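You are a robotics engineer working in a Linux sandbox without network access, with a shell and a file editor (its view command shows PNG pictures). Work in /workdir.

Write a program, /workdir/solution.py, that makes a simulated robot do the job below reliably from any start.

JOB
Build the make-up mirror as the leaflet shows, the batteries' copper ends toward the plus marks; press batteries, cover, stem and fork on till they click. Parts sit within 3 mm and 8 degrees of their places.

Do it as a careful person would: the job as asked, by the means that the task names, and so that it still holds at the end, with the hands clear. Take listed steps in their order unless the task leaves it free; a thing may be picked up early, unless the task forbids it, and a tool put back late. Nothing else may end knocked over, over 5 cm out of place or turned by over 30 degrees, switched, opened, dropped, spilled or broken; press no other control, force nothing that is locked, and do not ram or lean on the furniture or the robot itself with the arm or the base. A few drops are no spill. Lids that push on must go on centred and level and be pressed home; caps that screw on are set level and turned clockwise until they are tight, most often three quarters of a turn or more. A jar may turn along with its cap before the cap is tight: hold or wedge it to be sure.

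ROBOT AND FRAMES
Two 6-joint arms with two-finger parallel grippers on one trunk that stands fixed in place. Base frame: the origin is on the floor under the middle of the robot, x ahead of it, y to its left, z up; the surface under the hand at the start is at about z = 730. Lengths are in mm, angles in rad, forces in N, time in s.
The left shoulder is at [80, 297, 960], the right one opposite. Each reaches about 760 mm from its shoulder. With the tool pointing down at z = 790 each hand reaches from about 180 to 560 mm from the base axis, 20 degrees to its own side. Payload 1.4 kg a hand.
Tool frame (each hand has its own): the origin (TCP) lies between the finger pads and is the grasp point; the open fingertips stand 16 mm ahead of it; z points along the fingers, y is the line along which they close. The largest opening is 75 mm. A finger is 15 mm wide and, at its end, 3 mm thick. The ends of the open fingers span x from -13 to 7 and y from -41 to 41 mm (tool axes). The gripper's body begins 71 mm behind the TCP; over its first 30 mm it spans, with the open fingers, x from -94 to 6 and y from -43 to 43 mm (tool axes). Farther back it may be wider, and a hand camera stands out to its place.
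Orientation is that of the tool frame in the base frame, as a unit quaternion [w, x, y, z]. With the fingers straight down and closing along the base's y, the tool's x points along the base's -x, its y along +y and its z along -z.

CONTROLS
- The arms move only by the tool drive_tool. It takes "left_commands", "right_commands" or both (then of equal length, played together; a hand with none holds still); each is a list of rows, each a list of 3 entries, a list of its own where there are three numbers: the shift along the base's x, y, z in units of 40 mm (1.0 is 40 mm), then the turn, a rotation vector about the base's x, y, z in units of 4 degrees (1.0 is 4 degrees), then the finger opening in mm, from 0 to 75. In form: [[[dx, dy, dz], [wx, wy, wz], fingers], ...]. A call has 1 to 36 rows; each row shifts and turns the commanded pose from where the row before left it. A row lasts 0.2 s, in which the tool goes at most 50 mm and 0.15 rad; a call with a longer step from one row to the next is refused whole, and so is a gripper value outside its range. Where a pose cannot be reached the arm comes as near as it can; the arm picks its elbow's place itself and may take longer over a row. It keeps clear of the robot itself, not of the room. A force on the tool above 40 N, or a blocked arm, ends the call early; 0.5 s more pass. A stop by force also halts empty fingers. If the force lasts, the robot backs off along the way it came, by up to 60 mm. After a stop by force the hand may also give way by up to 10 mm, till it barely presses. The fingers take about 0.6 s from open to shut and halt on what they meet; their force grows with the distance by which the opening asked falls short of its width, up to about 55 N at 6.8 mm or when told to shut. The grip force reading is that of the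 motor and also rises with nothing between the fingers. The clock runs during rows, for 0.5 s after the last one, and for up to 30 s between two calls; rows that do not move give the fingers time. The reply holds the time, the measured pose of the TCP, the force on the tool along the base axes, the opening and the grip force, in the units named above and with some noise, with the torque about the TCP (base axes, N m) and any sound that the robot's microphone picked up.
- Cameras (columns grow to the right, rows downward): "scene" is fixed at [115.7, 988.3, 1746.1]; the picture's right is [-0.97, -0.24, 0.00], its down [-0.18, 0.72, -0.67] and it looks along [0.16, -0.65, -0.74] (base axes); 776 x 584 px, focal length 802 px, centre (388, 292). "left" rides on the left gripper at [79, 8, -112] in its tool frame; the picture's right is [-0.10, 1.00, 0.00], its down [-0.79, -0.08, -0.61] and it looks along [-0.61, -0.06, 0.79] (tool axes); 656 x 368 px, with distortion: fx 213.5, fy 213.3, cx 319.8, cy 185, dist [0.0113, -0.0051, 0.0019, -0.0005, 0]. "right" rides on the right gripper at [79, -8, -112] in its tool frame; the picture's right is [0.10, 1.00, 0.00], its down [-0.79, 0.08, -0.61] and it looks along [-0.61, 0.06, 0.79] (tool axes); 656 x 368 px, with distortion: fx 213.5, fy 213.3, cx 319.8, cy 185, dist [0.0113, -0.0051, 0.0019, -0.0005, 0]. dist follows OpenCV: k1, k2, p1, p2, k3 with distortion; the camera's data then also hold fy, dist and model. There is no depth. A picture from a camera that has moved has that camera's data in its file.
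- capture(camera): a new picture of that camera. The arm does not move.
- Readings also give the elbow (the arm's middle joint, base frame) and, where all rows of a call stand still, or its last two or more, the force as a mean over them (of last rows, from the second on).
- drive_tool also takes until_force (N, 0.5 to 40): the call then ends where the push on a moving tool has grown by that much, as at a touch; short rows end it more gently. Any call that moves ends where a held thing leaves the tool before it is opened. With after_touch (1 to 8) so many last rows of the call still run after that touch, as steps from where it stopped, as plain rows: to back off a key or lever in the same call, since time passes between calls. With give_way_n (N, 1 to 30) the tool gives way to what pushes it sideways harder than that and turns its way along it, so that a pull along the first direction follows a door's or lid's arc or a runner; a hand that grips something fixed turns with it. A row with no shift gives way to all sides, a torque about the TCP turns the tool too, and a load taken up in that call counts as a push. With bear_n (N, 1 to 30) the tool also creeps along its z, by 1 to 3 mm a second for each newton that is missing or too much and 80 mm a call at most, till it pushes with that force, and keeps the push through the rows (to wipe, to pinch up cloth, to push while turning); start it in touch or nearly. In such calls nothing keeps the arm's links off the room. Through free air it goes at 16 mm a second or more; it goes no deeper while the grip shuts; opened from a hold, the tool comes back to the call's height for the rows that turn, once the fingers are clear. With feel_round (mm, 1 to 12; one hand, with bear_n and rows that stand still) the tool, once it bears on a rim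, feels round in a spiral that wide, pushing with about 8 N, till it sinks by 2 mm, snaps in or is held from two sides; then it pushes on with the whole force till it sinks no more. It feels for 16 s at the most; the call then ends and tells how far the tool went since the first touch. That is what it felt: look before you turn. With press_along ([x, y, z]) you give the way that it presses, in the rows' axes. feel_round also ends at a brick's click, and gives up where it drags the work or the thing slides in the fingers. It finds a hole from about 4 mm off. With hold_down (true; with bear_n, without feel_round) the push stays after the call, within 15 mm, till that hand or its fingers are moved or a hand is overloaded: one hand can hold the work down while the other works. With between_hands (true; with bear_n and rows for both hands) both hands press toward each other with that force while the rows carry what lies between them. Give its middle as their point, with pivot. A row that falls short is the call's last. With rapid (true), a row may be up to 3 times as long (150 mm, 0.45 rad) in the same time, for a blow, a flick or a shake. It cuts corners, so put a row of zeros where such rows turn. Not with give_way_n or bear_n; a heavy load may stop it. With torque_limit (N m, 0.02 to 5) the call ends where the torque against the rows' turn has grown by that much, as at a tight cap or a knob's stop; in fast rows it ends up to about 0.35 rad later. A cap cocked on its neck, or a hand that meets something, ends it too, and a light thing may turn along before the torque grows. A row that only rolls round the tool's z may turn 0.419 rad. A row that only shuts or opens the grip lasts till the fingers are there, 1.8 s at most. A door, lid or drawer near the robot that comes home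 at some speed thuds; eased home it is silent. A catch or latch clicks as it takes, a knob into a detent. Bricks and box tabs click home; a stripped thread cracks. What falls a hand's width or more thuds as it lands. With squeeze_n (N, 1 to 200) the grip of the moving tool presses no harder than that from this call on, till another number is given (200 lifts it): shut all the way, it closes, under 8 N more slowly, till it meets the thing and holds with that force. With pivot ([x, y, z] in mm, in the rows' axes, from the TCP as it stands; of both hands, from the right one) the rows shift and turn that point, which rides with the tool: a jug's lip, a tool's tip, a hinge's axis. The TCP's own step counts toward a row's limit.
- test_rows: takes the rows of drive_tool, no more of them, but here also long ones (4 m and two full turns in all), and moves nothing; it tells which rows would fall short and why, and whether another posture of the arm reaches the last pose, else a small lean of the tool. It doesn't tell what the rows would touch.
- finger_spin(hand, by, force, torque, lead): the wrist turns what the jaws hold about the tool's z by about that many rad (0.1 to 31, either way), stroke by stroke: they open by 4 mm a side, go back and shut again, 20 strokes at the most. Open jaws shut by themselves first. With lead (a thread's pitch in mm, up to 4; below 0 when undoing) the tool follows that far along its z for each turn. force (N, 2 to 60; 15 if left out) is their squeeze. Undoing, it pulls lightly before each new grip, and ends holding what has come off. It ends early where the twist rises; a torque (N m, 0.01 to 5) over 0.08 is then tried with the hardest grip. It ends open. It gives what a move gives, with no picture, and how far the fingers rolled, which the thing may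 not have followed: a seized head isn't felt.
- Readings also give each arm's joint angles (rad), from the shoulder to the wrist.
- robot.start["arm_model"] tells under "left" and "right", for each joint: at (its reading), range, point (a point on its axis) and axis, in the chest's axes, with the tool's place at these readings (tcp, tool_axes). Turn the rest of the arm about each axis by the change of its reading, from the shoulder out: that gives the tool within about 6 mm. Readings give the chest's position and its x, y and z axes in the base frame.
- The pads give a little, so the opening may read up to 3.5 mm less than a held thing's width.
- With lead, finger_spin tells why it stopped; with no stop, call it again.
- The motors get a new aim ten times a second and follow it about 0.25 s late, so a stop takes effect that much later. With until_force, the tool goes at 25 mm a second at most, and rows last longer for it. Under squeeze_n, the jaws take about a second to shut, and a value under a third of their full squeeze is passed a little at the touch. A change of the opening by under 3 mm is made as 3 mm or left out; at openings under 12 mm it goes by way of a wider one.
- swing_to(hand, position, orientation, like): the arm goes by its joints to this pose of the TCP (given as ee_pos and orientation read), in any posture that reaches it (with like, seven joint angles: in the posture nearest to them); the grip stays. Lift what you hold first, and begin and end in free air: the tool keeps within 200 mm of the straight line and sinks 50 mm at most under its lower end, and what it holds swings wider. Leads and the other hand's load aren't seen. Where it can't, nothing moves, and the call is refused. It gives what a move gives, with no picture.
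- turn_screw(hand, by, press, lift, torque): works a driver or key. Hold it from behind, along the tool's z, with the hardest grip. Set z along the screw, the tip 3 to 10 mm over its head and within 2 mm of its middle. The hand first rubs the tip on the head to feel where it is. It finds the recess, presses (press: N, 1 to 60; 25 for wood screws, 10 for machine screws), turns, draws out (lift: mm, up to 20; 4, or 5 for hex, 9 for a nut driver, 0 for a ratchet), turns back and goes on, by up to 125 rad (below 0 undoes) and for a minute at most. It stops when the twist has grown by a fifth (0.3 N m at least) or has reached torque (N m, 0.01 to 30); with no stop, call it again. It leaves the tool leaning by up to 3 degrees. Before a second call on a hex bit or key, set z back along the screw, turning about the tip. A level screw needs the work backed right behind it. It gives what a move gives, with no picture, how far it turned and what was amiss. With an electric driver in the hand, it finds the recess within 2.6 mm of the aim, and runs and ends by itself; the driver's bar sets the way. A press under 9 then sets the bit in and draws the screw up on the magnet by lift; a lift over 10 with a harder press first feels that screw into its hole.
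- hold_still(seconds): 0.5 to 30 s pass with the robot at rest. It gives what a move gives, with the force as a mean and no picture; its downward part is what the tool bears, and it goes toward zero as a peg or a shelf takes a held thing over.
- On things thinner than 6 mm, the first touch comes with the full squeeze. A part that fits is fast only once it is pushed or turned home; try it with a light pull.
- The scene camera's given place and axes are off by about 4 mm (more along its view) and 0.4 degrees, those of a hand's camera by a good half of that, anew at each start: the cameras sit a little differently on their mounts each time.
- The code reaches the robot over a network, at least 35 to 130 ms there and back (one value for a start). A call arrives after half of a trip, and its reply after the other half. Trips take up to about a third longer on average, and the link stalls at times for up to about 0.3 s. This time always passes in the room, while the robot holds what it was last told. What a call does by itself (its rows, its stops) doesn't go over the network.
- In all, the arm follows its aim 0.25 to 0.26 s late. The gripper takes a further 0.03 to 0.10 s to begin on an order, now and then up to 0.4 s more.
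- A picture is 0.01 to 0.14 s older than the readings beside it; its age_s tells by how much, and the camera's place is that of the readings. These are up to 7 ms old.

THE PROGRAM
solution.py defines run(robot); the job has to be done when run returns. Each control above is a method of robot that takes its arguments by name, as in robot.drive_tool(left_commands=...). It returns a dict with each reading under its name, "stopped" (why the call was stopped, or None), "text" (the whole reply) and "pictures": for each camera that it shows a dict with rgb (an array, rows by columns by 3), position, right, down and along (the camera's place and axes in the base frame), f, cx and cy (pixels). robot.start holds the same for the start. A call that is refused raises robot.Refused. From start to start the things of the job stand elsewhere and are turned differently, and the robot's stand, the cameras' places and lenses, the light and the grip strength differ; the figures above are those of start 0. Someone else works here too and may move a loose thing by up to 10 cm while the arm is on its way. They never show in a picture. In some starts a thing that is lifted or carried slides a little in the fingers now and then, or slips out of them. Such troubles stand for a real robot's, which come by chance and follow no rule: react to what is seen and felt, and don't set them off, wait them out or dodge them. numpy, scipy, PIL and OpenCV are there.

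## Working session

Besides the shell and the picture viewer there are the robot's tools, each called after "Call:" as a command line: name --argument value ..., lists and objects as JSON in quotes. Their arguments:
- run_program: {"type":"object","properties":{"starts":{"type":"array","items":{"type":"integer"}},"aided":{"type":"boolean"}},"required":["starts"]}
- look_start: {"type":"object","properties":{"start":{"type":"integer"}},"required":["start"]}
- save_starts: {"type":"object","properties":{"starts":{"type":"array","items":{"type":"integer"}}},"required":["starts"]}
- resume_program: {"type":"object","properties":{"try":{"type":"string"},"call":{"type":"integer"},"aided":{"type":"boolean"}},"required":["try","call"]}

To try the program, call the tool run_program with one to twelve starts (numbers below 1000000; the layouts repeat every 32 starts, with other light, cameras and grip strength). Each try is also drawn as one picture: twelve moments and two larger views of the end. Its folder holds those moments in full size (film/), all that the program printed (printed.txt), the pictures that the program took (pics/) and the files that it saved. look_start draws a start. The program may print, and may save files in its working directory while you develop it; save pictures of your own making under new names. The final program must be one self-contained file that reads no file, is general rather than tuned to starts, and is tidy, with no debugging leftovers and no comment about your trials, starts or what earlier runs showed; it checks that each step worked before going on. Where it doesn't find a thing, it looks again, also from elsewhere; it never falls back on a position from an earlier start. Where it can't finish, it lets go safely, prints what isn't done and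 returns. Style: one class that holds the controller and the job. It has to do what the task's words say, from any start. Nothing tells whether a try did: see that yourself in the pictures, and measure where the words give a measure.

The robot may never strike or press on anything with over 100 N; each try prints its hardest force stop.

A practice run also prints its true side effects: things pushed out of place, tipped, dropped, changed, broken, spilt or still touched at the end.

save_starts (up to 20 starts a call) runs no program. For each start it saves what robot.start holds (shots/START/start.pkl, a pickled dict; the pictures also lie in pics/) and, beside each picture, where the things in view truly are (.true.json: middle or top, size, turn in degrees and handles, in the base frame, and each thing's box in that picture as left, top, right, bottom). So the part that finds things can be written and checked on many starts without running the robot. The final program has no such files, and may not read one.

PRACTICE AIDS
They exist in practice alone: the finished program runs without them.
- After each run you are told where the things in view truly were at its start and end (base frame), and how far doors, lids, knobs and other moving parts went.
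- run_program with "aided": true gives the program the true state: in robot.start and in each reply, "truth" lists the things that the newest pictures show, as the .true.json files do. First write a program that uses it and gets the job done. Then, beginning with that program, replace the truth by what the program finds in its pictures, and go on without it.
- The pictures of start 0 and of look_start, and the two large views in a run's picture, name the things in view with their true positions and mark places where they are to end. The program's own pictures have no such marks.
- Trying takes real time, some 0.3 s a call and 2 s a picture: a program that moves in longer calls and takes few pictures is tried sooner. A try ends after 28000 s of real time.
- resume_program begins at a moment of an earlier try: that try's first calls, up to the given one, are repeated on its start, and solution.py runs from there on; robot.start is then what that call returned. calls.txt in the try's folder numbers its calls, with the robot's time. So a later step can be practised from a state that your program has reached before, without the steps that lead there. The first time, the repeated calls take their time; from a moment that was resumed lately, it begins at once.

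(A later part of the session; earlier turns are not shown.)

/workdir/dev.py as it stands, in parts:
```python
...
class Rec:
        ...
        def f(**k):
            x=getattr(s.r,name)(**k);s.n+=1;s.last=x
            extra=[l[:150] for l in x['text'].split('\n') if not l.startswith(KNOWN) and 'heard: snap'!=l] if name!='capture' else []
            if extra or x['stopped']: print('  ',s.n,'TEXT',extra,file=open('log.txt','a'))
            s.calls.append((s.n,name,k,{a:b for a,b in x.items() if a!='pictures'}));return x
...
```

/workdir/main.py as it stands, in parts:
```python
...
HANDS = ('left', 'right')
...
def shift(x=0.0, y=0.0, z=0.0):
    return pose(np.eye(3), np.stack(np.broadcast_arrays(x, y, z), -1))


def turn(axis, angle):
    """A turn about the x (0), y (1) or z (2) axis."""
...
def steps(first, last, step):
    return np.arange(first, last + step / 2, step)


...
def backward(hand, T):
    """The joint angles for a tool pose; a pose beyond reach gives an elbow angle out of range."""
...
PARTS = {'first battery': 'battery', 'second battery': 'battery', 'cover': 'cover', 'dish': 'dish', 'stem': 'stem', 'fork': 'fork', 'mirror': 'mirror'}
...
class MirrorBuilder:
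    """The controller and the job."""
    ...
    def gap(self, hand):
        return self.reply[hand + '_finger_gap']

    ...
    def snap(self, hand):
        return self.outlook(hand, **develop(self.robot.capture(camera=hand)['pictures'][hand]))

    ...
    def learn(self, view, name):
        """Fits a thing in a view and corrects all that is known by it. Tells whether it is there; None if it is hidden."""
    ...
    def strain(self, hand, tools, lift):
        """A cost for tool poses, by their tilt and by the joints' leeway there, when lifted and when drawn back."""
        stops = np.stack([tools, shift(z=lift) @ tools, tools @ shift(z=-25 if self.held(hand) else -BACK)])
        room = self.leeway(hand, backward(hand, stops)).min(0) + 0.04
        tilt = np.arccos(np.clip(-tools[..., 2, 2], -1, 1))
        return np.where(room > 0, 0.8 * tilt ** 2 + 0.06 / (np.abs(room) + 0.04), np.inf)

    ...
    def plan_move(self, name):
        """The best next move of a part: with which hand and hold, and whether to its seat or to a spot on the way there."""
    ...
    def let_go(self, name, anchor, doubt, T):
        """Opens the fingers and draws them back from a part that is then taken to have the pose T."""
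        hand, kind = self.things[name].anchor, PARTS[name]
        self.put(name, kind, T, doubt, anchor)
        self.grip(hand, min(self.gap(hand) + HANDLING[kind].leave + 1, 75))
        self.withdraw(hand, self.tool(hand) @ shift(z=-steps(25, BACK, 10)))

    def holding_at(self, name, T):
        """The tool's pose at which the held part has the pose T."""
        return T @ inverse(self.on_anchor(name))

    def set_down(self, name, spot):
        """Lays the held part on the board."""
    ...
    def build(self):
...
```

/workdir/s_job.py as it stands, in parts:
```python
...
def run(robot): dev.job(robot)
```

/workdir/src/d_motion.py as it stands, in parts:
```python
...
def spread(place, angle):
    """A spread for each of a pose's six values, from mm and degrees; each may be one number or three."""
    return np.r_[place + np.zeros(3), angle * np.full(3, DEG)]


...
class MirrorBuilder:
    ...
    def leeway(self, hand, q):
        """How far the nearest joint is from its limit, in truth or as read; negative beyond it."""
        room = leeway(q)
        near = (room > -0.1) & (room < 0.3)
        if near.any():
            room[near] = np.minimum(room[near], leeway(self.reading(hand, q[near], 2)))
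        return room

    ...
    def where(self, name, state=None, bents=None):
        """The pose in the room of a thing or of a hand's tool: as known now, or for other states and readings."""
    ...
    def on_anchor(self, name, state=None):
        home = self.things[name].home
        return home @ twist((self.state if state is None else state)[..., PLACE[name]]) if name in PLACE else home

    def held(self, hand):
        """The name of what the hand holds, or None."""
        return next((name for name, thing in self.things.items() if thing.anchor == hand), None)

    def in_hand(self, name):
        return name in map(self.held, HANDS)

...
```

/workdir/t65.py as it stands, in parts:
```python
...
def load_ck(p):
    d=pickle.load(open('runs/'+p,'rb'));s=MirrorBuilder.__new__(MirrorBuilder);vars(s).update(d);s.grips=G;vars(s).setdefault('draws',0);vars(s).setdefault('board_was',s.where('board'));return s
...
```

```bash
cd /workdir && cat dev.py s_job.py s_take.py t75.py t85.py t84.py; cat resume.txt; cat ed | head -30
```

```text
"""development wrapper: records pictures and replies"""
from main import *
import main
import pickle,time,copy,traceback,sys,os,glob
np.set_printoptions(suppress=True,precision=1,linewidth=170)
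class Rec:
    def __init__(s,r,n=0): s.r=r;s.start=r.start;s.Refused=r.Refused;s.n=n;s.calls=[]
    def __getattr__(s,name):
        def f(**k):
            x=getattr(s.r,name)(**k);s.n+=1;s.last=x
            extra=[l[:150] for l in x['text'].split('\n') if not l.startswith(KNOWN) and 'heard: snap'!=l] if name!='capture' else []
            if extra or x['stopped']: print('  ',s.n,'TEXT',extra,file=open('log.txt','a'))
            s.calls.append((s.n,name,k,{a:b for a,b in x.items() if a!='pictures'}));return x
        return f
LIMIT=2400;BRIEF=[]
KNOWN=('time_s','stops so far','left_','right_','chest','left joints','right joints')
class Dev(MirrorBuilder):
    def __init__(s,robot,resume=None):
        s.log=[];s.moves=[];s.t0=time.time()
        if resume:
            d=pickle.load(open(resume,'rb'));n=d.pop('n');vars(s).update(d);s.robot=Rec(robot,n)
            s.grips={k:grips(k) for k in ALIKE};vars(s).setdefault('taken_from',None);vars(s).setdefault('draws',0);vars(s).setdefault('board_was',s.where('board'));s.put('leaflet','leaflet',s.where('leaflet'))
        else: super().__init__(Rec(robot))
    def memory(s): return {k:v for k,v in vars(s).items() if k not in('robot','log','moves','grips','t0','survey','take_stock')}
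    def checkpoint(s,label,quiet=False):
        pickle.dump(dict(s.memory(),n=s.robot.n,reply={k:x for k,x in s.reply.items() if k!='pictures'}),open('ck_%d.pkl'%s.robot.n,'wb'))
        if not quiet: print('#',s.robot.n,label,'t=%.0f'%s.reply['time_s'])
    def say(s,*a):
        print(' ',s.robot.n,*a,file=open('log.txt','a'))
        if a[0]=='TROUBLE': BRIEF.append('[%d %s]'%(s.robot.n,str(a[1])[4:]))
        elif a[0]=='peck': BRIEF.append('+' if a[1] else '-')
        elif a[0]=='press': BRIEF.append('P' if a[1] else 'p')
        elif a[0]=='plan' and a[-1]=='spot' and a[5] is False: BRIEF.append('~')
        elif a[1:2]==('DONE',): BRIEF.append(a[0][:4]+' ')
    def off(s,name): return s.offset(name)/spread(1,1)
    def advance(s,name):
        s.checkpoint(name,True)
        try: return super().advance(name)
        except Failure as e: s.say('TROUBLE',e);raise
    def install(s,name):
        if name in s.done: return
        super().install(name);s.say(name,'DONE',s.off(name) if name in('dish','mirror') else '','t=%.0f'%s.reply['time_s'])
    def plan_move(s,name):
        m=super().plan_move(name);tl=lambda T:np.arccos(min(1,-T[2,2]))/DEG
        if np.isfinite(m.cost) and (m.tool is not None or not m.seated): s.say('plan',name[:6],m.hand[0],'w%d'%m.hold['width'],'tilt',m.tool is not None and int(tl(m.tool)),int(tl(m.goal@m.hold['pose'])),'cost %.1f'%m.cost,'seat' if m.seated else 'spot')
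        return m
    def peck(s,name,aside):
        s.trace=[]
        try: r=super().peck(name,aside)
        finally: t=s.trace;s.trace=None
        s.say('peck',r,*t[1:None if r else -1]);return r
    def note(s,h,tag):
        if getattr(s,'trace',None) is not None: s.trace.append(tag+'(%.1f %.1f %.1f)'%tuple(s.off(s.held(h))[:3]))
    def glide(s,h,*a,**k): super().glide(h,*a,**k);s.note(h,'')
    def trim(s,h,*a):
        n=s.robot.n;super().trim(h,*a);s.note(h,'t%d'%(s.robot.n-n))
    def jiggle(s,name,f): super().jiggle(name,f);s.note(s.things[name].anchor,'j')
    def press(s,h,point,most):
        s.forces=[];s.pt=point,carry(inverse(s.tool(h)),point[None]);super().press(h,point,most)
        if most: s.say('press',s.heard_click,len(s.forces)-1,*s.forces[-2:-1])
        del s.forces
    def send(s,h,*a,**k):
        if time.time()-s.t0>LIMIT: raise KeyError('dev time limit')
        r=super().send(h,*a,**k)
        if hasattr(s,'forces'): s.forces.append('%dN'%s.reply[h+'_contact_force'][2]+str(carry(s.tool(h),s.pt[1])[0]-s.pt[0]))
        return r
    def learn(s,v,name):
        T=s.where(name);r=super().learn(v,name)
        if r and v.scores[name][2]: s.say('upset',name,untwist(inverse(T)@s.where(name))/spread(1,1),'%.2f'%v.scores[name][0])
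        return r
    def spot(s,views,name,*a):
        r=super().spot(views,name,*a)
        if a or not r: s.say('spot',name,r,r and middle_of(s.things[name].kind,s.where(name)))
        return r
    def best_swing(s,*c):
        s.say=lambda *a:0
        try: return super().best_swing(*c)
        finally: del s.say
    def draw_board(s,swing):
        T=s.where('board');super().draw_board(swing);s.say('drawn',swing,untwist(inverse(T)@s.where('board'))/spread(1,1));BRIEF.append('D')
    def second_eye(s,name):
        r=super().second_eye(name)
        if not r: s.say('no second eye')
        return r
    def snap(s,h):
        v=super().snap(h);s.log.append(v);v.picture=s.robot.last['pictures'][h];v.truth=s.robot.last.get('truth');v.reply={k:x for k,x in s.reply.items() if k!='pictures'};v.call=s.robot.n
        for old in s.log[:-26]: vars(old).pop('image',0);vars(old).pop('maps',0)
        v.before=(s.state.copy(),s.doubt.copy(),copy.deepcopy(s.things));return v
    def absorb(s,v,*names):
        super().absorb(v,*names);v.names=names;v.after={n:(t.kind,s.where(n)) for n,t in s.things.items()};v.cam=v.camera.copy();v.scr=[(n,T,g) for n,_,T,g in v.screens]
    def follow(s,h,path,*a,**k):
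        super().follow(h,path,*a,**k);s.moves.append((s.robot.n,h,path,s.posture(h),s.trail[h].copy(),k.get('free',False),s.tool(h)[:3,3]-forward(h,path[-1])[:3,3]))
    def dump(s):
        views=[{k:x for k,x in vars(v).items() if k not in('image','maps','screens')} for v in s.log]
        for v in views: v['picture']=dict(v['picture'],rgb=cv2.imencode('.jpg',np.asarray(v['picture']['rgb'],np.uint8),[cv2.IMWRITE_JPEG_QUALITY,99,cv2.IMWRITE_JPEG_SAMPLING_FACTOR,0x111111])[1].tobytes())
        pickle.dump(dict(views=views,memory=s.memory(),calls=s.robot.calls,moves=s.moves,start={k:v for k,v in s.robot.start.items() if k!='pictures'}),open('data.pkl','wb'))
        print(''.join(BRIEF),'real %.0f cpu %.0f'%(time.time()-s.t0,time.process_time()))
def ck(robot):
    """the checkpoint that fits the moment resumed, among the runs named in resume.txt"""
    fs=[f for p in open('/workdir/resume.txt').read().split() for f in glob.glob('/workdir/runs/'+p)]
    def off(f): r=pickle.load(open(f,'rb'))['reply'];return sum(norm(np.array(r[h+'_ee_pos'])-robot.start[h+'_ee_pos']) for h in HANDS) if 'left_ee_pos' in robot.start else min(norm(np.array(p['position'])-(forward(h,joints_from_reading(h,r[h+'_joint angles']))@shift(79,0,-112))[:3,3]) for h,p in robot.start['pictures'].items() if h in HANDS)
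    return min(fs,key=off)
def start(robot):
    """a fresh builder, or that of the checkpoint which fits the moment resumed"""
    if robot.start.get('time_s',9)<1: return Dev(robot)
    return Dev(robot,ck(robot))
def sc(v): return ' '.join('%s %.2f/%d'%(k[:5],a,b) for k,(a,b,*_) in v.scores.items())

def job(robot):
    s=start(robot)
    try:
        if 'board' in s.things: s.survey=lambda:None;s.take_stock=lambda v:None
        s.build()
    except Exception: print('CRASH',repr(sys.exc_info()[1]),[(f.name,f.lineno) for f in traceback.extract_tb(sys.exc_info()[2]) if 'main' in f.filename][-5:])
    s.dump()
import sys; sys.path.insert(0,'/workdir')
import dev
def run(robot): dev.job(robot)
import sys; sys.path.insert(0,'/workdir')
import dev,main
def run(robot):
    main.LOOSE_GRIP=49
    s=dev.start(robot)
    try: s.advance('mirror')
    except main.Failure as e: print(e)
    s.dump()
"""mirror plans in all layouts: hand, tilt, slant, cost, pinch place"""
from t65 import *
def one(s):
    m=s.plan_move('mirror');o=''
    if m.cost>3.5:
        sw=s.best_swing('mirror',m.cost);s.things['board'].home=s.things['board'].home@swung(sw);o='[%.1f sw%d]'%(m.cost,sw);m=s.plan_move('mirror')
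    if np.isinf(m.cost): return o+'-'
    return o+'%s%d/s%d(%.1f)%s'%(m.hand[0],tl(m.tool),norm(untwist(inverse(s.where('mirror')@m.hold['pose'])@m.tool)[3:])/DEG,m.cost,np.rint((m.hold['pose']@shift(z=m.hold['depth']))[[0,2],3]).astype(int))
for n in range(32):
    s=pickle.load(open(f'cache/s{n}.pkl','rb'));s.grips=G;s.draws=0;s.board_was=s.where('board');s.put('leaflet','leaflet',s.where('leaflet'));seat_all(s,list(PARTS)[:6]);print(n,one(s),end='; ')
from t65 import *
for ck in sys.argv[1:]:
    s=load_ck(ck);s.put('leaflet','leaflet',s.where('leaflet'));print(ck)
    for sl in(((0,),(0,)),((-4.5,0,4.5),(0,)),((0,),steps(-24,24,2)),((-4.5,0,4.5),steps(-24,24,2))):
        SLANTS['mirror']=sl;p=s.picks('right','mirror',s.where('mirror'),G['mirror'],sl)
        if not len(p.holds): print('  none');continue
        c,_=s.placings('right','mirror',s.seats('mirror'),p.holds,True)
        print('  ',len(c),[('%.1f'%c[k],int(tl(p.tools[k])),*np.rint((inverse(s.where('mirror'))@p.tools[k])[[0,2],1]/DEG).astype(int).tolist(),np.rint((p.holds[k]['pose']@shift(z=p.holds[k]['depth']))[[0,2],3]).astype(int).tolist()) for k in np.argsort(c)[:6]])
"""mirror takes: slant at closing, gap, how far it slid"""
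from dv import *
import glob,sys
np.set_printoptions(precision=0)
for r in sorted(glob.glob('runs/'+sys.argv[1])):
    try: d=load(r[5:])
    except Exception: continue
    C={c[0]:c for c in d['calls']};mv={m[0]:m for m in d['moves']};V=d['views']
    for n,(_,name,k,x) in C.items():
        if k.get('squeeze_n')==14 and n-1 in mv and V[-1]['call']>n:
            h=mv[n-1][1];T=forward(h,mv[n-1][3]);a=[v for v in V if v['call']<n][-1];b=[v for v in V if v['call']>n][0]
            M=a['after']['board'][1]@RACKED;y=(inverse(M)@T)[:3,1];y*=np.sign(y[1]);t=[[t for t in v['truth'] or [] if t['name']=='round mirror'] for v in(a,b)]
            if not t[1] or t[0][0]['centre'][2]<790: continue
            print(r[5:],'tilt',int(np.arccos(-T[2,2])/DEG),'yaw %.0f pin %.0f'%(y[0]/DEG,y[2]/DEG),'tcp',(inverse(M)@T)[[0,2],3],'gap',x[h+'_finger_gap'],'F',x[h+'_finger_force'],'firm' if 'squeeze_n' in C[n+1][2] else 'loose','slid %.0f'%(b['reply'][h+'_ee_pos'][2]-x[h+'_ee_pos'][2]-t[1][0]['centre'][2]+799),'mtilt',t[1][0].get('tilt'))
046_start180/ck_318.pkl
#!/usr/bin/env python
"""stdin: '@@ file', then '<<<<' old '====' new '>>>>' or '[[[[ from ... upto' new ']]]]' (upto END = to the end)"""
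import sys,re,os
out={}
for m in re.finditer(r'^@@ (\S+)$|^<<<<\n(.*?)\n====\n(.*?)\n?>>>>$|^\[\[\[\[ ([^\n]*?) \.\.\. ([^\n]*)\n(.*?)^\]\]\]\]$',sys.stdin.read(),re.S|re.M):
    if m[1]: p='/workdir/src/'+m[1]+'.py' if '.' not in m[1] else '/workdir/'+m[1];out.setdefault(p,open(p).read());continue
    s=out[p];a=m[2] or m[4]
    if s.count(a)!=1: print('SKIPPED',s.count(a),a[:80]);continue
    if m[2]: out[p]=s.replace(a,m[3])
    else:
        i=s.rfind('\n',0,s.index(a))+1;j=len(s) if m[5]=='END' else s.rfind('\n',0,s.index(m[5],s.index(a)+1))+1;out[p]=s[:i]+m[6]+s[j:]
for p,s in out.items(): open(p,'w').write(s)
os.system('/workdir/build.sh')
```

```bash
cd /workdir && export OMP_NUM_THREADS=1 OPENBLAS_NUM_THREADS=1 && cat t65.py && time python t75.py; echo; python t85.py 046_start180/ck_318.pkl; python t84.py '04[0-6]*'
```

```text
from dv import *
import sys
G={k:grips(k) for k in ALIKE}
def load_ck(p):
    d=pickle.load(open('runs/'+p,'rb'));s=MirrorBuilder.__new__(MirrorBuilder);vars(s).update(d);s.grips=G;vars(s).setdefault('draws',0);vars(s).setdefault('board_was',s.where('board'));return s
tl=lambda T:np.arccos(min(1,-T[2,2]))/DEG
def chain(s,name):
    o=name[:4]+':'
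    for k in range(3):
        m=s.plan_move(name)
        if np.isinf(m.cost): o+='FAIL';m=Record(goal=s.seats(name)[len(s.seats(name))//2],seated=True)
        else: o+='%s%d/%d(%.1f)'%(m.hand[0].upper(),tl(m.tool),tl(m.goal@m.hold['pose']),m.cost)+(' slant %d'%(norm(untwist(inverse(s.where(name)@m.hold['pose'])@m.tool)[3:])/DEG) if name=='mirror' else '')
        s.put(name,PARTS[name],s.where(s.seat_of[name][0])@s.seat_of[name][1] if m.seated else m.goal,spread(1,1),'base')
        if m.seated: break
    return o
def seat_all(s,names):
    for n in names: s.put(n,PARTS[n],s.seats(n)[0],spread(1,1),'base')
if __name__=='__main__':
    SLANTS['mirror']=(steps(-24,24,4),steps(-12,12,6))
    s=load_ck('031_start52/ck_40.pkl');print('bare',chain(s,'stem'))
    for run in('52','44','58'):
      for k in(0,2,3,4):
        s=load_ck('031_start%s/ck_40.pkl'%run);seat_all(s,list(PARTS)[:4]);s.things['board'].home=s.things['board'].home@shift(3*k,-9*k)@turn(2,-2*k*DEG)
        print(run,k,[chain(s,n) for n in('stem','fork','mirror')],flush=True)
0 l42/s0(2.4)[-13  37]; 1 r24/s0(1.6)[ 1 39]; 2 r24/s0(1.0)[15 35]; 3 r36/s0(2.0)[ 9 38]; 4 [4.0 sw0]r54/s0(4.0)[20 33]; 5 r36/s6(2.4)[ 9 38]; 6 r30/s0(3.1)[-11  40]; 7 r30/s6(3.2)[-11  40]; 8 r48/s0(3.2)[17 35]; 9 r18/s0(1.2)[12 36]; 10 r30/s0(1.7)[19 33]; 11 r24/s0(0.9)[ 1 39]; 12 [9.9 sw5]r30/s4(2.2)[ 5 39]; 13 r42/s0(2.9)[25 28]; 14 r24/s0(0.9)[ 1 39]; 15 r42/s0(2.7)[25 28]; 16 r30/s6(2.9)[-11  40]; 17 r18/s0(0.8)[12 36]; 18 [5.1 sw3]r30/s6(2.3)[ 5 39]; 19 r36/s0(2.3)[22 31]; 20 [inf sw8]r36/s6(2.9)[22 31]; 21 r24/s4(2.0)[ 1 39]; 22 r29/s0(1.5)[19 33]; 23 r24/s0(0.9)[ 1 39]; 24 [12.2 sw5]r36/s6(2.6)[ 9 38]; 25 [4.1 sw0]r42/s0(4.1)[35 17]; 26 [6.4 sw5]r59/s0(4.1)[24 31]; 27 r24/s0(0.8)[ 1 39]; 28 r42/s0(2.4)[13 37]; 29 r18/s0(1.1)[12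 36]; 30 r29/s0(1.3)[ 5 39]; 31 l47/s0(3.0)[-17  35]; 
046_start180/ck_318.pkl
  none
  none
   123 [('4.0', 42, 10, 0, [13, 37]), ('4.6', 42, 12, 0, [25, 28]), ('4.8', 42, 10, 0, [1, 46]), ('4.9', 42, 10, 0, [-1, 44]), ('5.0', 42, 12, 0, [17, 41]), ('5.2', 42, 12, 0, [29, 33])]
   165 [('3.3', 42, 6, 4, [13, 37]), ('3.7', 42, 8, 4, [25, 28]), ('3.9', 36, 6, 4, [22, 31]), ('4.0', 42, 4, 4, [-3, 42]), ('4.1', 42, 8, 4, [17, 41]), ('4.2', 42, 6, 4, [1, 46])]
040_start111 tilt 41 yaw -0 pin -0 tcp [24. 28.] gap 13.9 F 10.5 firm slid 2 mtilt 1
040_start112 tilt 30 yaw 4 pin 3 tcp [-12.  36.] gap 15.4 F 11.5 loose slid 3 mtilt 6
040_start113 tilt 19 yaw 0 pin -0 tcp [13. 35.] gap 13.8 F 10.3 firm slid 2 mtilt 1
040_start115 tilt 35 yaw -0 pin 0 tcp [21. 31.] gap 13.8 F 10.1 firm slid 1 mtilt 1
041_start116 tilt 43 yaw 7 pin 7 tcp [26. 26.] gap 17.7 F 11.4 loose slid 2 mtilt 7
041_start116 tilt 49 yaw 7 pin 2 tcp [ 6. 35.] gap 14.2 F 10.0 firm slid 4 mtilt 8
041_start117 tilt 24 yaw 0 pin 4 tcp [ 0. 36.] gap 13.9 F 9.2 firm slid 2 mtilt 3
041_start118 tilt 30 yaw 0 pin -0 tcp [21. 33.] gap 13.9 F 16.1 firm slid 2 mtilt 1
041_start120 tilt 36 yaw 4 pin 4 tcp [10. 37.] gap 15.4 F 13.3 loose slid 1 mtilt 5
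042_start119 tilt 24 yaw 0 pin -0 tcp [ 2. 39.] gap 14.0 F 10.1 firm slid 1 mtilt 0
042_start121 tilt 47 yaw 0 pin 5 tcp [30. 26.] gap 13.9 F 10.1 firm slid 4 mtilt 4
042_start122 tilt 60 yaw -0 pin -0 tcp [10. 40.] gap 14.0 F 17.9 firm slid 1 mtilt 1
042_start148 tilt 42 yaw 8 pin 4 tcp [13. 34.] gap 18.4 F 12.1 loose slid 19 mtilt 10
044_start119 tilt 24 yaw 1 pin 0 tcp [ 1. 41.] gap 14.0 F 12.2 firm slid 2 mtilt 0
045_start123 tilt 24 yaw -0 pin -1 tcp [ 2. 39.] gap 14.1 F 16.4 firm slid 1 mtilt 1
045_start124 tilt 42 yaw -0 pin -1 tcp [11. 37.] gap 13.8 F 9.6 firm slid 2 mtilt 1
045_start125 tilt 18 yaw -0 pin -0 tcp [12. 36.] gap 14.0 F 10.4 firm slid 2 mtilt 1
045_start180 tilt 36 yaw 8 pin 4 tcp [22. 31.] gap 18.5 F 11.1 loose slid 16 mtilt 15
046_start180 tilt 42 yaw 8 pin 4 tcp [13. 34.] gap 19.8 F 8.9 loose slid 20 mtilt 13
real	0m20.339s
user	0m19.152s
sys	0m1.180s
```

```bash
cd /workdir && export OMP_NUM_THREADS=1 OPENBLAS_NUM_THREADS=1 && ./ed <<'EOF'
@@ b_shapes
<<<<
'mirror': ((-4.5, 0, 4.5), steps(-24, 24, 4))}
====
'mirror': ((-4.5, 0, 4.5), steps(-12, 12, 2))}
>>>>
<<<<
MISHOLDS = {'stem': [(turn(2, a * DEG), np.eye(4)) for a in (-8, 8)], 'fork': [(np.eye(4), turn(1, a * DEG)) for a in (-4, 4)]}
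====
MISHOLDS = {'stem': [(turn(2, a * DEG), np.eye(4)) for a in (-8, 8)], 'fork': [(np.eye(4), turn(1, a * DEG)) for a in (-4, 4)],
            'mirror': [(np.eye(4), turn(1, a * DEG)) for a in (-7, 7)]}
>>>>
<<<<
MOST_DRAWN = 35.0
====
MOST_DRAWN = 36.0
>>>>
@@ f_plan
<<<<
        stops = np.stack([tools, shift(z=lift) @ tools, tools @ shift(z=-25 if self.held(hand) else -BACK)])
        room = self.leeway(hand, backward(hand, stops)).min(0) + 0.04
====
        back, slack = (25, 0.075) if self.held(hand) else (BACK, 0.04)
        stops = np.stack([tools, shift(z=lift) @ tools, tools @ shift(z=-back)])
        room = self.leeway(hand, backward(hand, stops)).min(0) + slack
>>>>
<<<<
(kind == 'mirror') * (yaw / 11) ** 2 + 0.1 * shy
====
(kind == 'mirror') * np.maximum(np.abs(yaw) - 3, 0) ** 2 / 4 + 0.1 * shy
>>>>
@@ g_hand
<<<<
            self.let_go('mirror', 'board', spread(2, 4), self.where('board') @ RACKED)
            raise
====
            self.let_go('mirror', 'board', spread((2, 2, 6), 4), self.where('board') @ RACKED)
            raise
>>>>
<<<<
        if self.in_hand(name) and (for_good or name != 'mirror'):
            self.set_down(name, self.taken_from)
====
        if self.in_hand(name) and (for_good or name != 'mirror'):
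            as_it_lay = np.isfinite(self.strain(self.things[name].anchor, self.holding_at(name, self.taken_from), HOVER))
            self.set_down(name, self.taken_from if as_it_lay else self.taken_at @ self.on_anchor(name))
>>>>
EOF
python t75.py; echo; python t85.py 046_start180/ck_318.pkl; cat > t86.py <<'EOF'
from t65 import *
s=load_ck('046_start180/ck_328.pkl');s.put('leaflet','leaflet',s.where('leaflet'));m=s.plan_move('mirror');print(m.cost, s.strain('right',s.holding_at('mirror',s.taken_from),HOVER))
EOF
python t86.py
```

```text
0 l42/s0(2.4)[-13  37]; 1 r29/s0(2.3)[-11  40]; 2 r29/s0(1.2)[ 5 39]; 3 r42/s0(2.4)[13 37]; 4 [4.0 sw0]l54/s0(4.0)[-20  33]; 5 r36/s6(2.5)[ 9 38]; 6 [4.1 sw3]r30/s0(1.8)[19 33]; 7 [4.3 sw5]r24/s0(1.3)[15 35]; 8 l48/s0(3.3)[-17  35]; 9 r18/s0(1.2)[12 36]; 10 r36/s0(1.9)[ 9 38]; 11 r24/s0(0.9)[ 1 39]; 12 [inf sw5]r36/s4(2.4)[ 9 38]; 13 r48/s0(3.1)[17 35]; 14 r30/s0(1.2)[ 5 39]; 15 r48/s0(2.9)[17 35]; 16 [3.7 sw5]r23/s0(1.1)[ 1 39]; 17 r18/s0(0.8)[12 36]; 18 [13.2 sw3]r36/s4(2.3)[ 9 38]; 19 r42/s0(2.4)[13 37]; 20 [inf sw8]r36/s6(4.1)[22 31]; 21 r30/s4(2.0)[ 5 39]; 22 r36/s0(1.7)[ 9 38]; 23 r24/s0(0.9)[ 1 39]; 24 [inf sw5]r36/s6(3.1)[22 31]; 25 [5.1 sw8]r36/s0(1.7)[ 9 38]; 26 [9.3 sw5]r66/s0(4.4)[14 39]; 27 r24/s0(0.8)[ 1 39]; 28 r42/s0(2.7)[25 28]; 29 r18/s0(1.1)[12 36]; 30 r29/s0(1.4)[19 33]; 31 l47/s0(3.0)[-17  35]; 
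046_start180/ck_318.pkl
  none
  none
   123 [('16.4', 42, 10, 0, [13, 37]), ('17.3', 42, 10, 0, [1, 46]), ('17.6', 36, 10, 0, [22, 31]), ('17.6', 48, 10, 0, [6, 46]), ('17.8', 48, 10, 0, [3, 43]), ('18.4', 42, 10, 0, [-1, 44])]
   165 [('6.1', 42, 4, 4, [-3, 42]), ('6.2', 42, 6, 4, [13, 37]), ('6.9', 36, 6, 4, [22, 31]), ('7.0', 42, 6, 4, [25, 28]), ('7.1', 42, 6, 4, [17, 41]), ('7.1', 42, 6, 4, [1, 46])]
1.9344684701285555 inf
```

```bash
cd /workdir && export OMP_NUM_THREADS=1 OPENBLAS_NUM_THREADS=1 && ./ed <<'EOF'
@@ b_shapes
<<<<
for a in (-4, 4)],
            'mirror': [(np.eye(4), turn(1, a * DEG)) for a in (-7, 7)]}
====
for a in (-4, 4)]}
>>>>
EOF
python t75.py; echo; python t85.py 046_start180/ck_318.pkl; cp s_job.py solution.py
```

```text
0 l42/s0(2.4)[-13  37]; 1 r24/s0(1.6)[ 1 39]; 2 r24/s0(1.0)[15 35]; 3 r36/s0(2.0)[ 9 38]; 4 [4.0 sw0]r54/s0(4.0)[20 33]; 5 r30/s4(2.2)[ 5 39]; 6 r30/s0(3.1)[-11  40]; 7 r30/s6(3.3)[-11  40]; 8 r48/s0(3.2)[17 35]; 9 r18/s0(1.2)[12 36]; 10 r30/s0(1.7)[19 33]; 11 r24/s0(0.9)[ 1 39]; 12 [inf sw5]r30/s4(2.1)[19 33]; 13 r42/s0(2.9)[25 28]; 14 r24/s0(0.9)[ 1 39]; 15 r42/s0(2.7)[25 28]; 16 r30/s4(2.8)[-11  40]; 17 r18/s0(0.8)[12 36]; 18 [12.2 sw3]r30/s4(2.0)[ 5 39]; 19 r36/s0(2.3)[22 31]; 20 [inf sw8]r36/s6(3.1)[22 31]; 21 r24/s4(2.0)[ 1 39]; 22 r29/s0(1.5)[19 33]; 23 r24/s0(0.9)[ 1 39]; 24 [inf sw5]r36/s6(2.7)[ 9 38]; 25 [4.1 sw0]r42/s0(4.1)[35 17]; 26 [8.3 sw5]r59/s0(4.1)[24 31]; 27 r24/s0(0.8)[ 1 39]; 28 r42/s0(2.4)[13 37]; 29 r18/s0(1.1)[12 36]; 30 r29/s0(1.3)[ 5 39]; 31 l47/s0(3.0)[-17  35]; 
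046_start180/ck_318.pkl
  none
  none
   123 [('15.4', 42, 10, 0, [13, 37]), ('16.3', 42, 10, 0, [1, 46]), ('16.4', 42, 10, 0, [-1, 44]), ('16.6', 36, 10, 0, [22, 31]), ('16.6', 48, 10, 0, [6, 46]), ('16.8', 48, 10, 0, [3, 43])]
   165 [('4.1', 42, 4, 4, [-3, 42]), ('5.2', 42, 6, 4, [13, 37]), ('5.9', 36, 6, 4, [22, 31]), ('6.0', 42, 6, 4, [25, 28]), ('6.1', 42, 6, 4, [17, 41]), ('6.1', 42, 6, 4, [1, 46])]
```

Call:
resume_program --try "046_start180" --call 318 --aided true

```text
start 180: the program ran to its end; ended at 710 s after 40 calls; force stops 0; side effects: none; picture: runs/048_start180/film.png
truly, at the start (base frame, mm): earring dish middle [418.0, -321.0, 749.0], turned 60.0 degrees; round mirror middle [656.0, -228.0, 799.0], turned -86.0 degrees; battery middle [371.0, 247.0, 742.0], turned 32.0 degrees; battery middle [704.0, 161.0, 744.0], turned -166.0 degrees; battery cover middle [389.0, 69.0, 750.0], turned 164.0 degrees; mirror stem middle [688.0, -47.0, 754.0], turned 32.0 degrees; mirror fork middle [534.0, 236.0, 751.0], turned -51.0 degrees; mirror base middle [576.0, -8.0, 758.0], turned -86.0 degrees; blue work board middle [556.0, -9.0, 766.0], turned -86.0 degrees
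truly, at the end (base frame, mm): earring dish middle [534.0, -89.0, 774.0], turned -47.0 degrees; round mirror middle [536.0, -25.0, 934.0], turned -93.0 degrees; battery cover middle [539.0, 39.0, 774.0], turned -92.0 degrees; mirror stem middle [536.0, -25.0, 812.0], turned -92.0 degrees; mirror fork middle [536.0, -25.0, 896.0], turned 88.0 degrees
+mirr dish  real 182 cpu 7
```

```bash
cd /workdir && export OMP_NUM_THREADS=1 OPENBLAS_NUM_THREADS=1 && ./ed <<'EOF'
@@ e_look
<<<<
gaps={h: self.gap(h) for h in HANDS}, scores={}, **picture)
====
gaps={h: self.gap(h) for h in HANDS}, **picture)
>>>>
<<<<
        gained = 0
====
>>>>
<<<<
            gained = wider.merit - fit.merit
====
>>>>
<<<<
        view.scores[name] = fit.score, fit.support, np.any(upset), gained
====
>>>>
@@ dev.py
<<<<
        T=s.where(name);r=super().learn(v,name)
====
        T=s.where(name);fits=[];plain=main.register
        def noting(*a): fits.append(plain(*a));return fits[-1]
        main.register=noting
        try: r=super().learn(v,name)
        finally: main.register=plain
        vars(v).setdefault('scores',{})
        if r is not None:
            gained=fits[-1].merit-max(f.merit for f in fits[:-1]) if len(fits)>1 and name not in s.done else 0
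            up=gained>(3 if name in PARTS else 7);f=fits[-1] if up else max(fits[:-1] or fits,key=lambda f:f.merit);v.scores[name]=f.score,f.support,up,gained
>>>>
<<<<
        v=super().snap(h);s.log.append(v);
====
        v=super().snap(h);v.scores={};s.log.append(v);
>>>>
EOF
grep -n "gained\|scores\[" main.py; sed -n '/def learn/,/return True/p' src/e_look.py; cat build.sh
cat > final.sh <<'EOF'
#!/bin/bash
cd /workdir; ./build.sh; { cat main.py; printf '\n\ndef run(robot):\n    MirrorBuilder(robot).build()\n'; } > solution.py
EOF
chmod +x final.sh
```

```text
785:                scores[k] += sign * allowed * total / np.maximum(share, 0.6) / len(materials)
789:        places.append((scores[k, row, column], frame @ shift(xs[column], ys[row]) @ turn(2, angles[k])))
791:        scores[(apart < 45 * DEG)[:, None, None] & (np.hypot(xs[None] - xs[column], ys[:, None] - ys[row]) < 30)] = -1
    def learn(self, view, name):
        """Fits a thing in a view and corrects all that is known by it. Tells whether it is there; None if it is hidden."""
        kind, anchor = self.things[name].kind, self.things[name].anchor
        states = self.state + np.vstack([np.zeros(len(self.state)), 1e-4 * np.eye(len(self.state))])
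        M = inverse(self.camera(view, states)) @ self.where(name, states, view.bents)
        H = untwist(inverse(M[0]) @ M[1:]).T / 1e-4
        own = H[:, PLACE[name]]
        cover = H @ self.doubt @ H.T + np.diag(BLUR.get(name, spread(0.2, 0.25)) ** 2)
        terms = [(view, name, SHAPES[kind], M[0], np.eye(4))]
        fit, upset = register(terms, cover, self.random), np.zeros((6, 6))
        if fit.support < 25:
            return None
        if fit.score < 1.35 * LEAST_SCORE[kind]:
            wider = register(terms, 4 * cover, self.random)
            fit = wider if wider.merit > fit.merit + 2 else fit

        if name not in self.done and (name != 'board' or fit.score < 1.35 * LEAST_SCORE[kind]):
            moved = self.looseness(name, SLIDE, self.tool(anchor)) if anchor in HANDS else self.looseness(name, SHOVE.get(name, SHOVE['part']))
            wider = register(terms, cover + own @ moved @ own.T, self.random)

            fit, upset = (wider, moved) if wider.merit > fit.merit + (3 if name in PARTS else 7) else (fit, upset)

        if fit.score < LEAST_SCORE[kind]:
            return False
        cover += own @ upset @ own.T
        self.doubt[PLACE[name], PLACE[name]] += upset
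        gain = self.doubt @ H.T @ np.linalg.inv(cover)
        self.state += gain @ untwist(fit.pose)
        self.doubt -= gain @ (cover - np.linalg.inv(np.linalg.inv(cover) + 0.5 * fit.information)) @ gain.T
        self.doubt = (self.doubt + self.doubt.T) / 2
        if kind in ROUND and name not in self.done:
            self.reckon_moved(name, roll_shown(view, kind, M[0] @ fit.pose))
        self.aim(view)
        return True
#!/bin/sh
cd /workdir; cat src/[a-z]_*.py > main.py
```

```bash
cd /workdir && python - <<'EOF'
p='src/e_look.py';s=open(p).read()
a=s.index('def learn');b=s.index('def absorb')
body=s[a:b].rstrip()
s=s[:a]+body.replace('\n\n','\n')+'\n\n    '+s[b:]
open(p,'w').write(s)
EOF
./final.sh; python -c "import solution"; tail -25 solution.py; python -m pyflakes solution.py 2>&1 | head
```

```text
                return
            if len(troubles) > 11 or sum('not found' in trouble for trouble in troubles) > 2:
                break
        raise Failure('; '.join(dict.fromkeys(troubles)))

    def build(self):
        try:
            self.take_stock(self.survey())
            for name in PARTS:
                self.install(name)
            self.done.remove('dish')
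            self.install('dish')
        except Exception as trouble:
            print('Giving up: %s.' % trouble)
        for hand in HANDS:
            with suppress(Failure, self.robot.Refused):
                if self.held(hand):
                    self.put_back(self.held(hand), for_good=True)
                self.park(hand)
        if PARTS.keys() - self.done:
            print('Not fitted: %s.' % ', '.join(name for name in PARTS if name not in self.done))


def run(robot):
    MirrorBuilder(robot).build()
python3.13: No module named pyflakes
```

Call:
run_program --starts '[126,127,204,210]'

```text
start 126: the program ran to its end; ended at 555 s after 262 calls; force stops 0; side effects: none; picture: runs/049_start126/film.png
truly, at the start (base frame, mm): earring dish middle [302.0, -249.0, 752.0], turned -97.0 degrees; round mirror middle [469.0, -178.0, 799.0], turned -91.0 degrees; battery middle [251.0, 71.0, 747.0], turned 135.0 degrees; battery middle [525.0, 348.0, 747.0], turned -78.0 degrees; battery cover middle [563.0, 65.0, 748.0], turned 27.0 degrees; mirror stem middle [360.0, -182.0, 754.0], turned 4.0 degrees; mirror fork middle [264.0, 180.0, 750.0], turned -42.0 degrees; mirror base middle [409.0, 48.0, 758.0], turned -91.0 degrees; blue work board middle [389.0, 49.0, 766.0], turned -91.0 degrees; make-up mirror leaflet middle [752.0, 11.0, 863.0], turned -101.0 degrees
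truly, at the end (base frame, mm): earring dish middle [408.0, -15.0, 774.0], turned -164.0 degrees; round mirror middle [409.0, 48.0, 934.0], turned -91.0 degrees; battery cover middle [410.0, 112.0, 774.0], turned -91.0 degrees; mirror stem middle [409.0, 48.0, 812.0], turned -92.0 degrees; mirror fork middle [409.0, 48.0, 896.0], turned 88.0 degrees

start 127: the program ran to its end; ended at 493 s after 235 calls; force stops 0; side effects: none; picture: runs/049_start127/film.png
truly, at the start (base frame, mm): earring dish middle [345.0, -177.0, 752.0], turned -114.0 degrees; round mirror middle [534.0, -92.0, 799.0], turned -83.0 degrees; battery middle [204.0, 367.0, 737.0], turned 137.0 degrees; battery middle [237.0, 292.0, 737.0], turned -97.0 degrees; battery cover middle [267.0, 154.0, 751.0], turned -145.0 degrees; mirror stem middle [400.0, -50.0, 754.0], turned 172.0 degrees; mirror fork middle [486.0, 383.0, 751.0], turned 92.0 degrees; mirror base middle [444.0, 124.0, 758.0], turned -83.0 degrees; blue work board middle [424.0, 122.0, 766.0], turned -83.0 degrees
truly, at the end (base frame, mm): earring dish middle [452.0, 62.0, 774.0], turned 100.0 degrees; round mirror middle [444.0, 124.0, 934.0], turned -83.0 degrees; battery cover middle [437.0, 188.0, 774.0], turned 97.0 degrees; mirror stem middle [445.0, 124.0, 812.0], turned 97.0 degrees; mirror fork middle [445.0, 124.0, 896.0], turned 97.0 degrees

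start 204: the program ran to its end; ended at 655 s after 313 calls; force stops 0; side effects: none; picture: runs/049_start204/film.png
truly, at the start (base frame, mm): earring dish middle [401.0, -348.0, 752.0], turned -70.0 degrees; round mirror middle [621.0, -259.0, 799.0], turned -87.0 degrees; battery middle [357.0, -3.0, 742.0], turned -148.0 degrees; battery middle [383.0, 107.0, 747.0], turned -164.0 degrees; battery cover middle [451.0, 273.0, 752.0], turned -108.0 degrees; mirror stem middle [556.0, -233.0, 754.0], turned 102.0 degrees; mirror fork middle [575.0, 210.0, 751.0], turned -67.0 degrees
truly, at the end (base frame, mm): earring dish middle [516.0, -114.0, 774.0], turned 12.0 degrees; round mirror middle [518.0, -50.0, 934.0], turned -92.0 degrees; battery cover middle [519.0, 13.0, 774.0], turned 88.0 degrees; mirror stem middle [517.0, -51.0, 812.0], turned 180.0 degrees; mirror fork middle [517.0, -51.0, 896.0], turned 89.0 degrees

start 210: the program ran to its end; ended at 634 s after 327 calls; force stops 0; side effects: none; picture: runs/049_start210/film.png
truly, at the start (base frame, mm): earring dish middle [463.0, -310.0, 752.0], turned -105.0 degrees; round mirror middle [594.0, -254.0, 799.0], turned -86.0 degrees; battery middle [385.0, 65.0, 747.0], turned -163.0 degrees; battery middle [614.0, 209.0, 747.0], turned -127.0 degrees; battery cover middle [473.0, 130.0, 752.0], turned -160.0 degrees; mirror stem middle [356.0, -202.0, 750.0], turned -140.0 degrees; mirror fork middle [507.0, 258.0, 751.0], turned 23.0 degrees; blue work board middle [493.0, -35.0, 766.0], turned -86.0 degrees; mirror base middle [513.0, -34.0, 758.0], turned -86.0 degrees
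truly, at the end (base frame, mm): earring dish middle [499.0, -107.0, 774.0], turned -55.0 degrees; round mirror middle [497.0, -43.0, 934.0], turned -89.0 degrees; battery cover middle [496.0, 21.0, 774.0], turned 91.0 degrees; mirror stem middle [497.0, -43.0, 812.0], turned -88.0 degrees; mirror fork middle [497.0, -43.0, 896.0], turned 92.0 degrees
```

View /workdir/runs/049_start204/film.png

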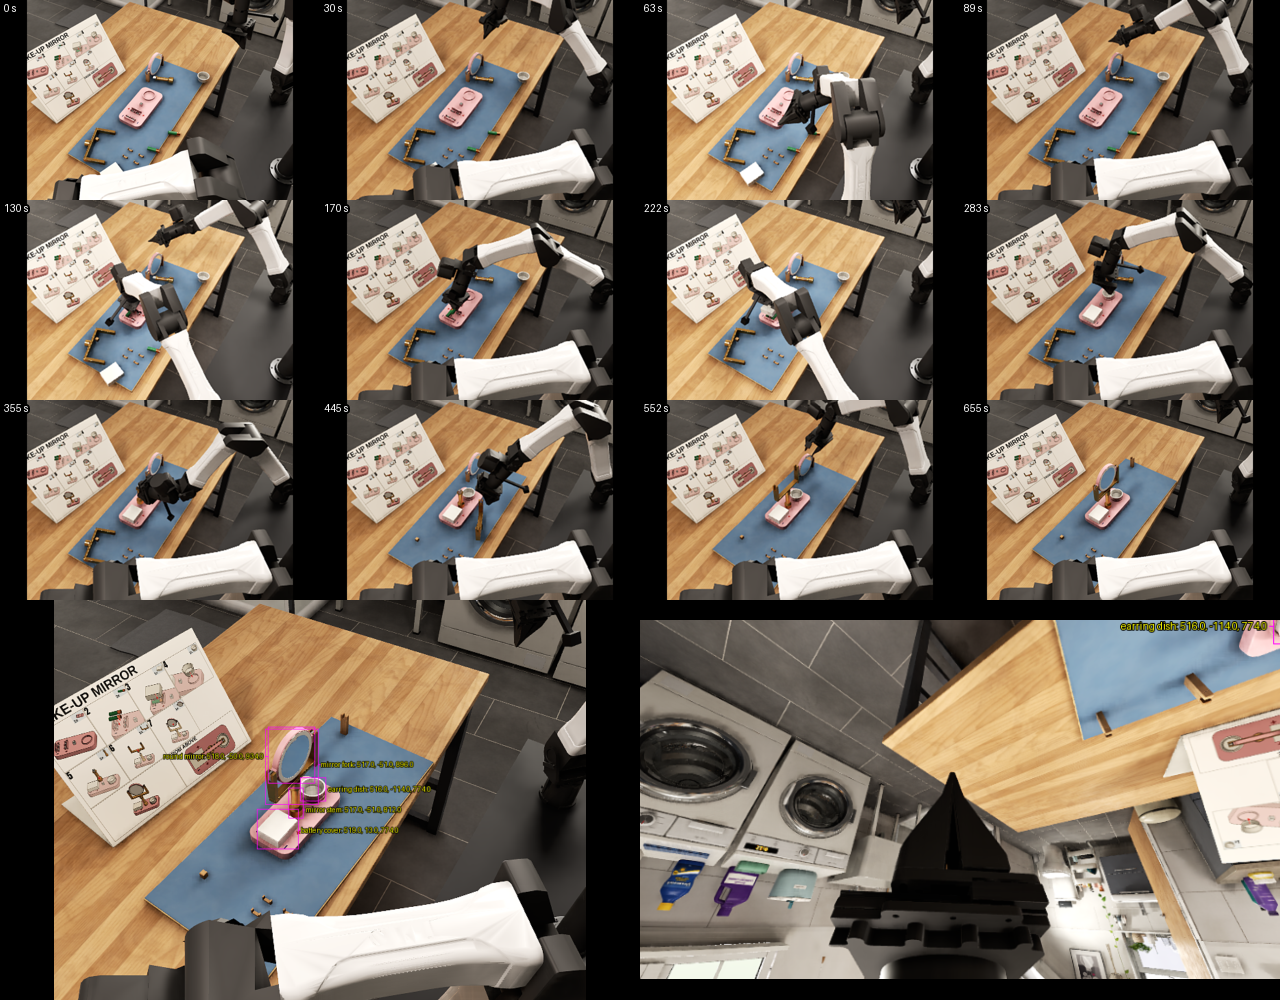

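```bash
cd /workdir && cp solution.py old/solution_049.py && ls runs/049_start204 && du -sh runs && df -h /workdir | tail -1
```

```text
calls.txt
film
film.png
pics
printed.txt
solution.py
4.3G	runs
/dev/vda        252G  5.9G   76G   8% /
```

```bash
cd /workdir && cp s_job.py solution.py; grep -h TROUBLE runs/0[34]*/log.txt | sed 's/^ *[0-9]* //' | sort | uniq -c | sort -rn | head -30
```

```text
     27 TROUBLE the mirror cannot be moved by either hand
     20 TROUBLE the mirror was missed by the fingers
      5 TROUBLE the stem slipped out of the fingers
      3 TROUBLE the second battery is not where it was
      3 TROUBLE the right arm was held up
      3 TROUBLE the mirror was not found
      3 TROUBLE the mirror slipped out of the fingers
      3 TROUBLE the left arm was held up
      3 TROUBLE the fork slipped out of the fingers
      3 TROUBLE the dish is not home
      3 TROUBLE no free way for the right arm
      2 TROUBLE the stem cannot be moved by either hand
      2 TROUBLE the mirror sticks in its rack
      2 TROUBLE the mirror is not where it was
      2 TROUBLE the first battery slipped out of the fingers
      2 TROUBLE the first battery is not where it was
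      1 TROUBLE the stem was missed by the fingers
      1 TROUBLE the second battery slipped out of the fingers
      1 TROUBLE the mirror does not go into its seat
      1 TROUBLE the fork was not found
      1 TROUBLE the fork is not home
      1 TROUBLE the dish was missed by the fingers
      1 TROUBLE the dish is not where it was left
      1 TROUBLE the cover is not where it was
      1 TROUBLE the base is not where it was
```

Call:
run_program --starts '[212,216,218,128]' --aided true

```text
start 212: the program ran to its end; ended at 681 s after 336 calls; force stops 0; side effects: none; picture: runs/050_start212/film.png
truly, at the start (base frame, mm): earring dish middle [418.0, -321.0, 749.0], turned 60.0 degrees; round mirror middle [656.0, -228.0, 799.0], turned -86.0 degrees; battery middle [371.0, 247.0, 742.0], turned 32.0 degrees; battery middle [704.0, 161.0, 744.0], turned -166.0 degrees; battery cover middle [389.0, 69.0, 750.0], turned 164.0 degrees; mirror stem middle [687.0, -48.0, 754.0], turned 32.0 degrees; mirror fork middle [534.0, 236.0, 751.0], turned -51.0 degrees; blue work board middle [556.0, -9.0, 766.0], turned -86.0 degrees; mirror base middle [576.0, -8.0, 758.0], turned -86.0 degrees
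truly, at the end (base frame, mm): earring dish middle [535.0, -88.0, 774.0], turned -48.0 degrees; round mirror middle [538.0, -24.0, 934.0], turned -93.0 degrees; battery cover middle [540.0, 39.0, 774.0], turned -93.0 degrees; mirror stem middle [537.0, -25.0, 812.0], turned -92.0 degrees; mirror fork middle [537.0, -25.0, 896.0], turned 87.0 degrees
+Pfirs ~+Pseco +Pcove +dish [168 stem was missed by the fingers]~+Pstem +Pfork D+mirr dish  real 1567 cpu 55

start 216: the program ran to its end; ended at 617 s after 311 calls; force stops 0; side effects: none; picture: runs/050_start216/film.png
truly, at the start (base frame, mm): earring dish middle [422.0, -402.0, 752.0], turned 10.0 degrees; round mirror middle [579.0, -325.0, 799.0], turned -92.0 degrees; battery middle [462.0, 44.0, 747.0], turned 39.0 degrees; battery middle [526.0, 102.0, 747.0], turned -132.0 degrees; battery cover middle [441.0, 216.0, 752.0], turned 32.0 degrees; mirror stem middle [331.0, -160.0, 749.0], turned -168.0 degrees; mirror fork middle [674.0, 132.0, 744.0], turned -65.0 degrees
truly, at the end (base frame, mm): earring dish middle [495.0, -169.0, 774.0], turned 26.0 degrees; round mirror middle [500.0, -105.0, 934.0], turned -96.0 degrees; battery cover middle [506.0, -42.0, 774.0], turned -95.0 degrees; mirror stem middle [500.0, -106.0, 812.0], turned 173.0 degrees; mirror fork middle [500.0, -106.0, 896.0], turned -95.0 degrees
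+Pfirs +Pseco -+Pcove +dish --+Pstem ~+Pfork D+mirr dish  real 1416 cpu 49

start 218: the program ran to its end; ended at 703 s after 352 calls; force stops 0; side effects: none; picture: runs/050_start218/film.png
truly, at the start (base frame, mm): earring dish middle [676.0, -139.0, 752.0], turned -86.0 degrees; round mirror middle [617.0, -115.0, 799.0], turned -88.0 degrees; battery middle [373.0, 380.0, 747.0], turned -30.0 degrees; battery middle [676.0, 314.0, 744.0], turned 164.0 degrees; battery cover middle [399.0, 118.0, 752.0], turned -88.0 degrees; mirror stem middle [389.0, -104.0, 750.0], turned 117.0 degrees; mirror fork middle [584.0, 358.0, 751.0], turned 96.0 degrees
truly, at the end (base frame, mm): earring dish middle [505.0, 32.0, 774.0], turned -36.0 degrees; round mirror middle [509.0, 96.0, 934.0], turned -94.0 degrees; battery cover middle [513.0, 159.0, 774.0], turned 86.0 degrees; mirror stem middle [509.0, 95.0, 812.0], turned 84.0 degrees; mirror fork middle [509.0, 95.0, 896.0], turned 86.0 degrees
+Pfirs ~+Pseco [106 cover is not where it was]+Pcove ~+dish +Pstem ~~+Pfork D+mirr dish  real 1551 cpu 56

start 128: the program ran to its end; ended at 628 s after 288 calls; force stops 0; side effects: none; picture: runs/050_start128/film.png
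truly, at the start (base frame, mm): earring dish middle [373.0, -172.0, 752.0], turned 54.0 degrees; round mirror middle [502.0, -108.0, 799.0], turned -86.0 degrees; battery middle [230.0, 201.0, 737.0], turned -80.0 degrees; battery middle [381.0, 280.0, 747.0], turned 146.0 degrees; battery cover middle [557.0, 287.0, 749.0], turned 114.0 degrees; mirror stem middle [275.0, -112.0, 750.0], turned 122.0 degrees; mirror fork middle [483.0, 424.0, 749.0], turned 74.0 degrees; mirror base middle [422.0, 112.0, 758.0], turned -86.0 degrees; blue work board middle [402.0, 111.0, 766.0], turned -86.0 degrees
truly, at the end (base frame, mm): earring dish middle [427.0, 49.0, 774.0], turned -11.0 degrees; round mirror middle [423.0, 111.0, 934.0], turned -86.0 degrees; battery cover middle [418.0, 176.0, 774.0], turned -86.0 degrees; mirror stem middle [422.0, 112.0, 812.0], turned -176.0 degrees; mirror fork middle [422.0, 112.0, 896.0], turned -86.0 degrees
+Pfirs +Pseco +Pcove +dish ~+Pstem ~~+Pfork +mirr dish  real 1302 cpu 46
```

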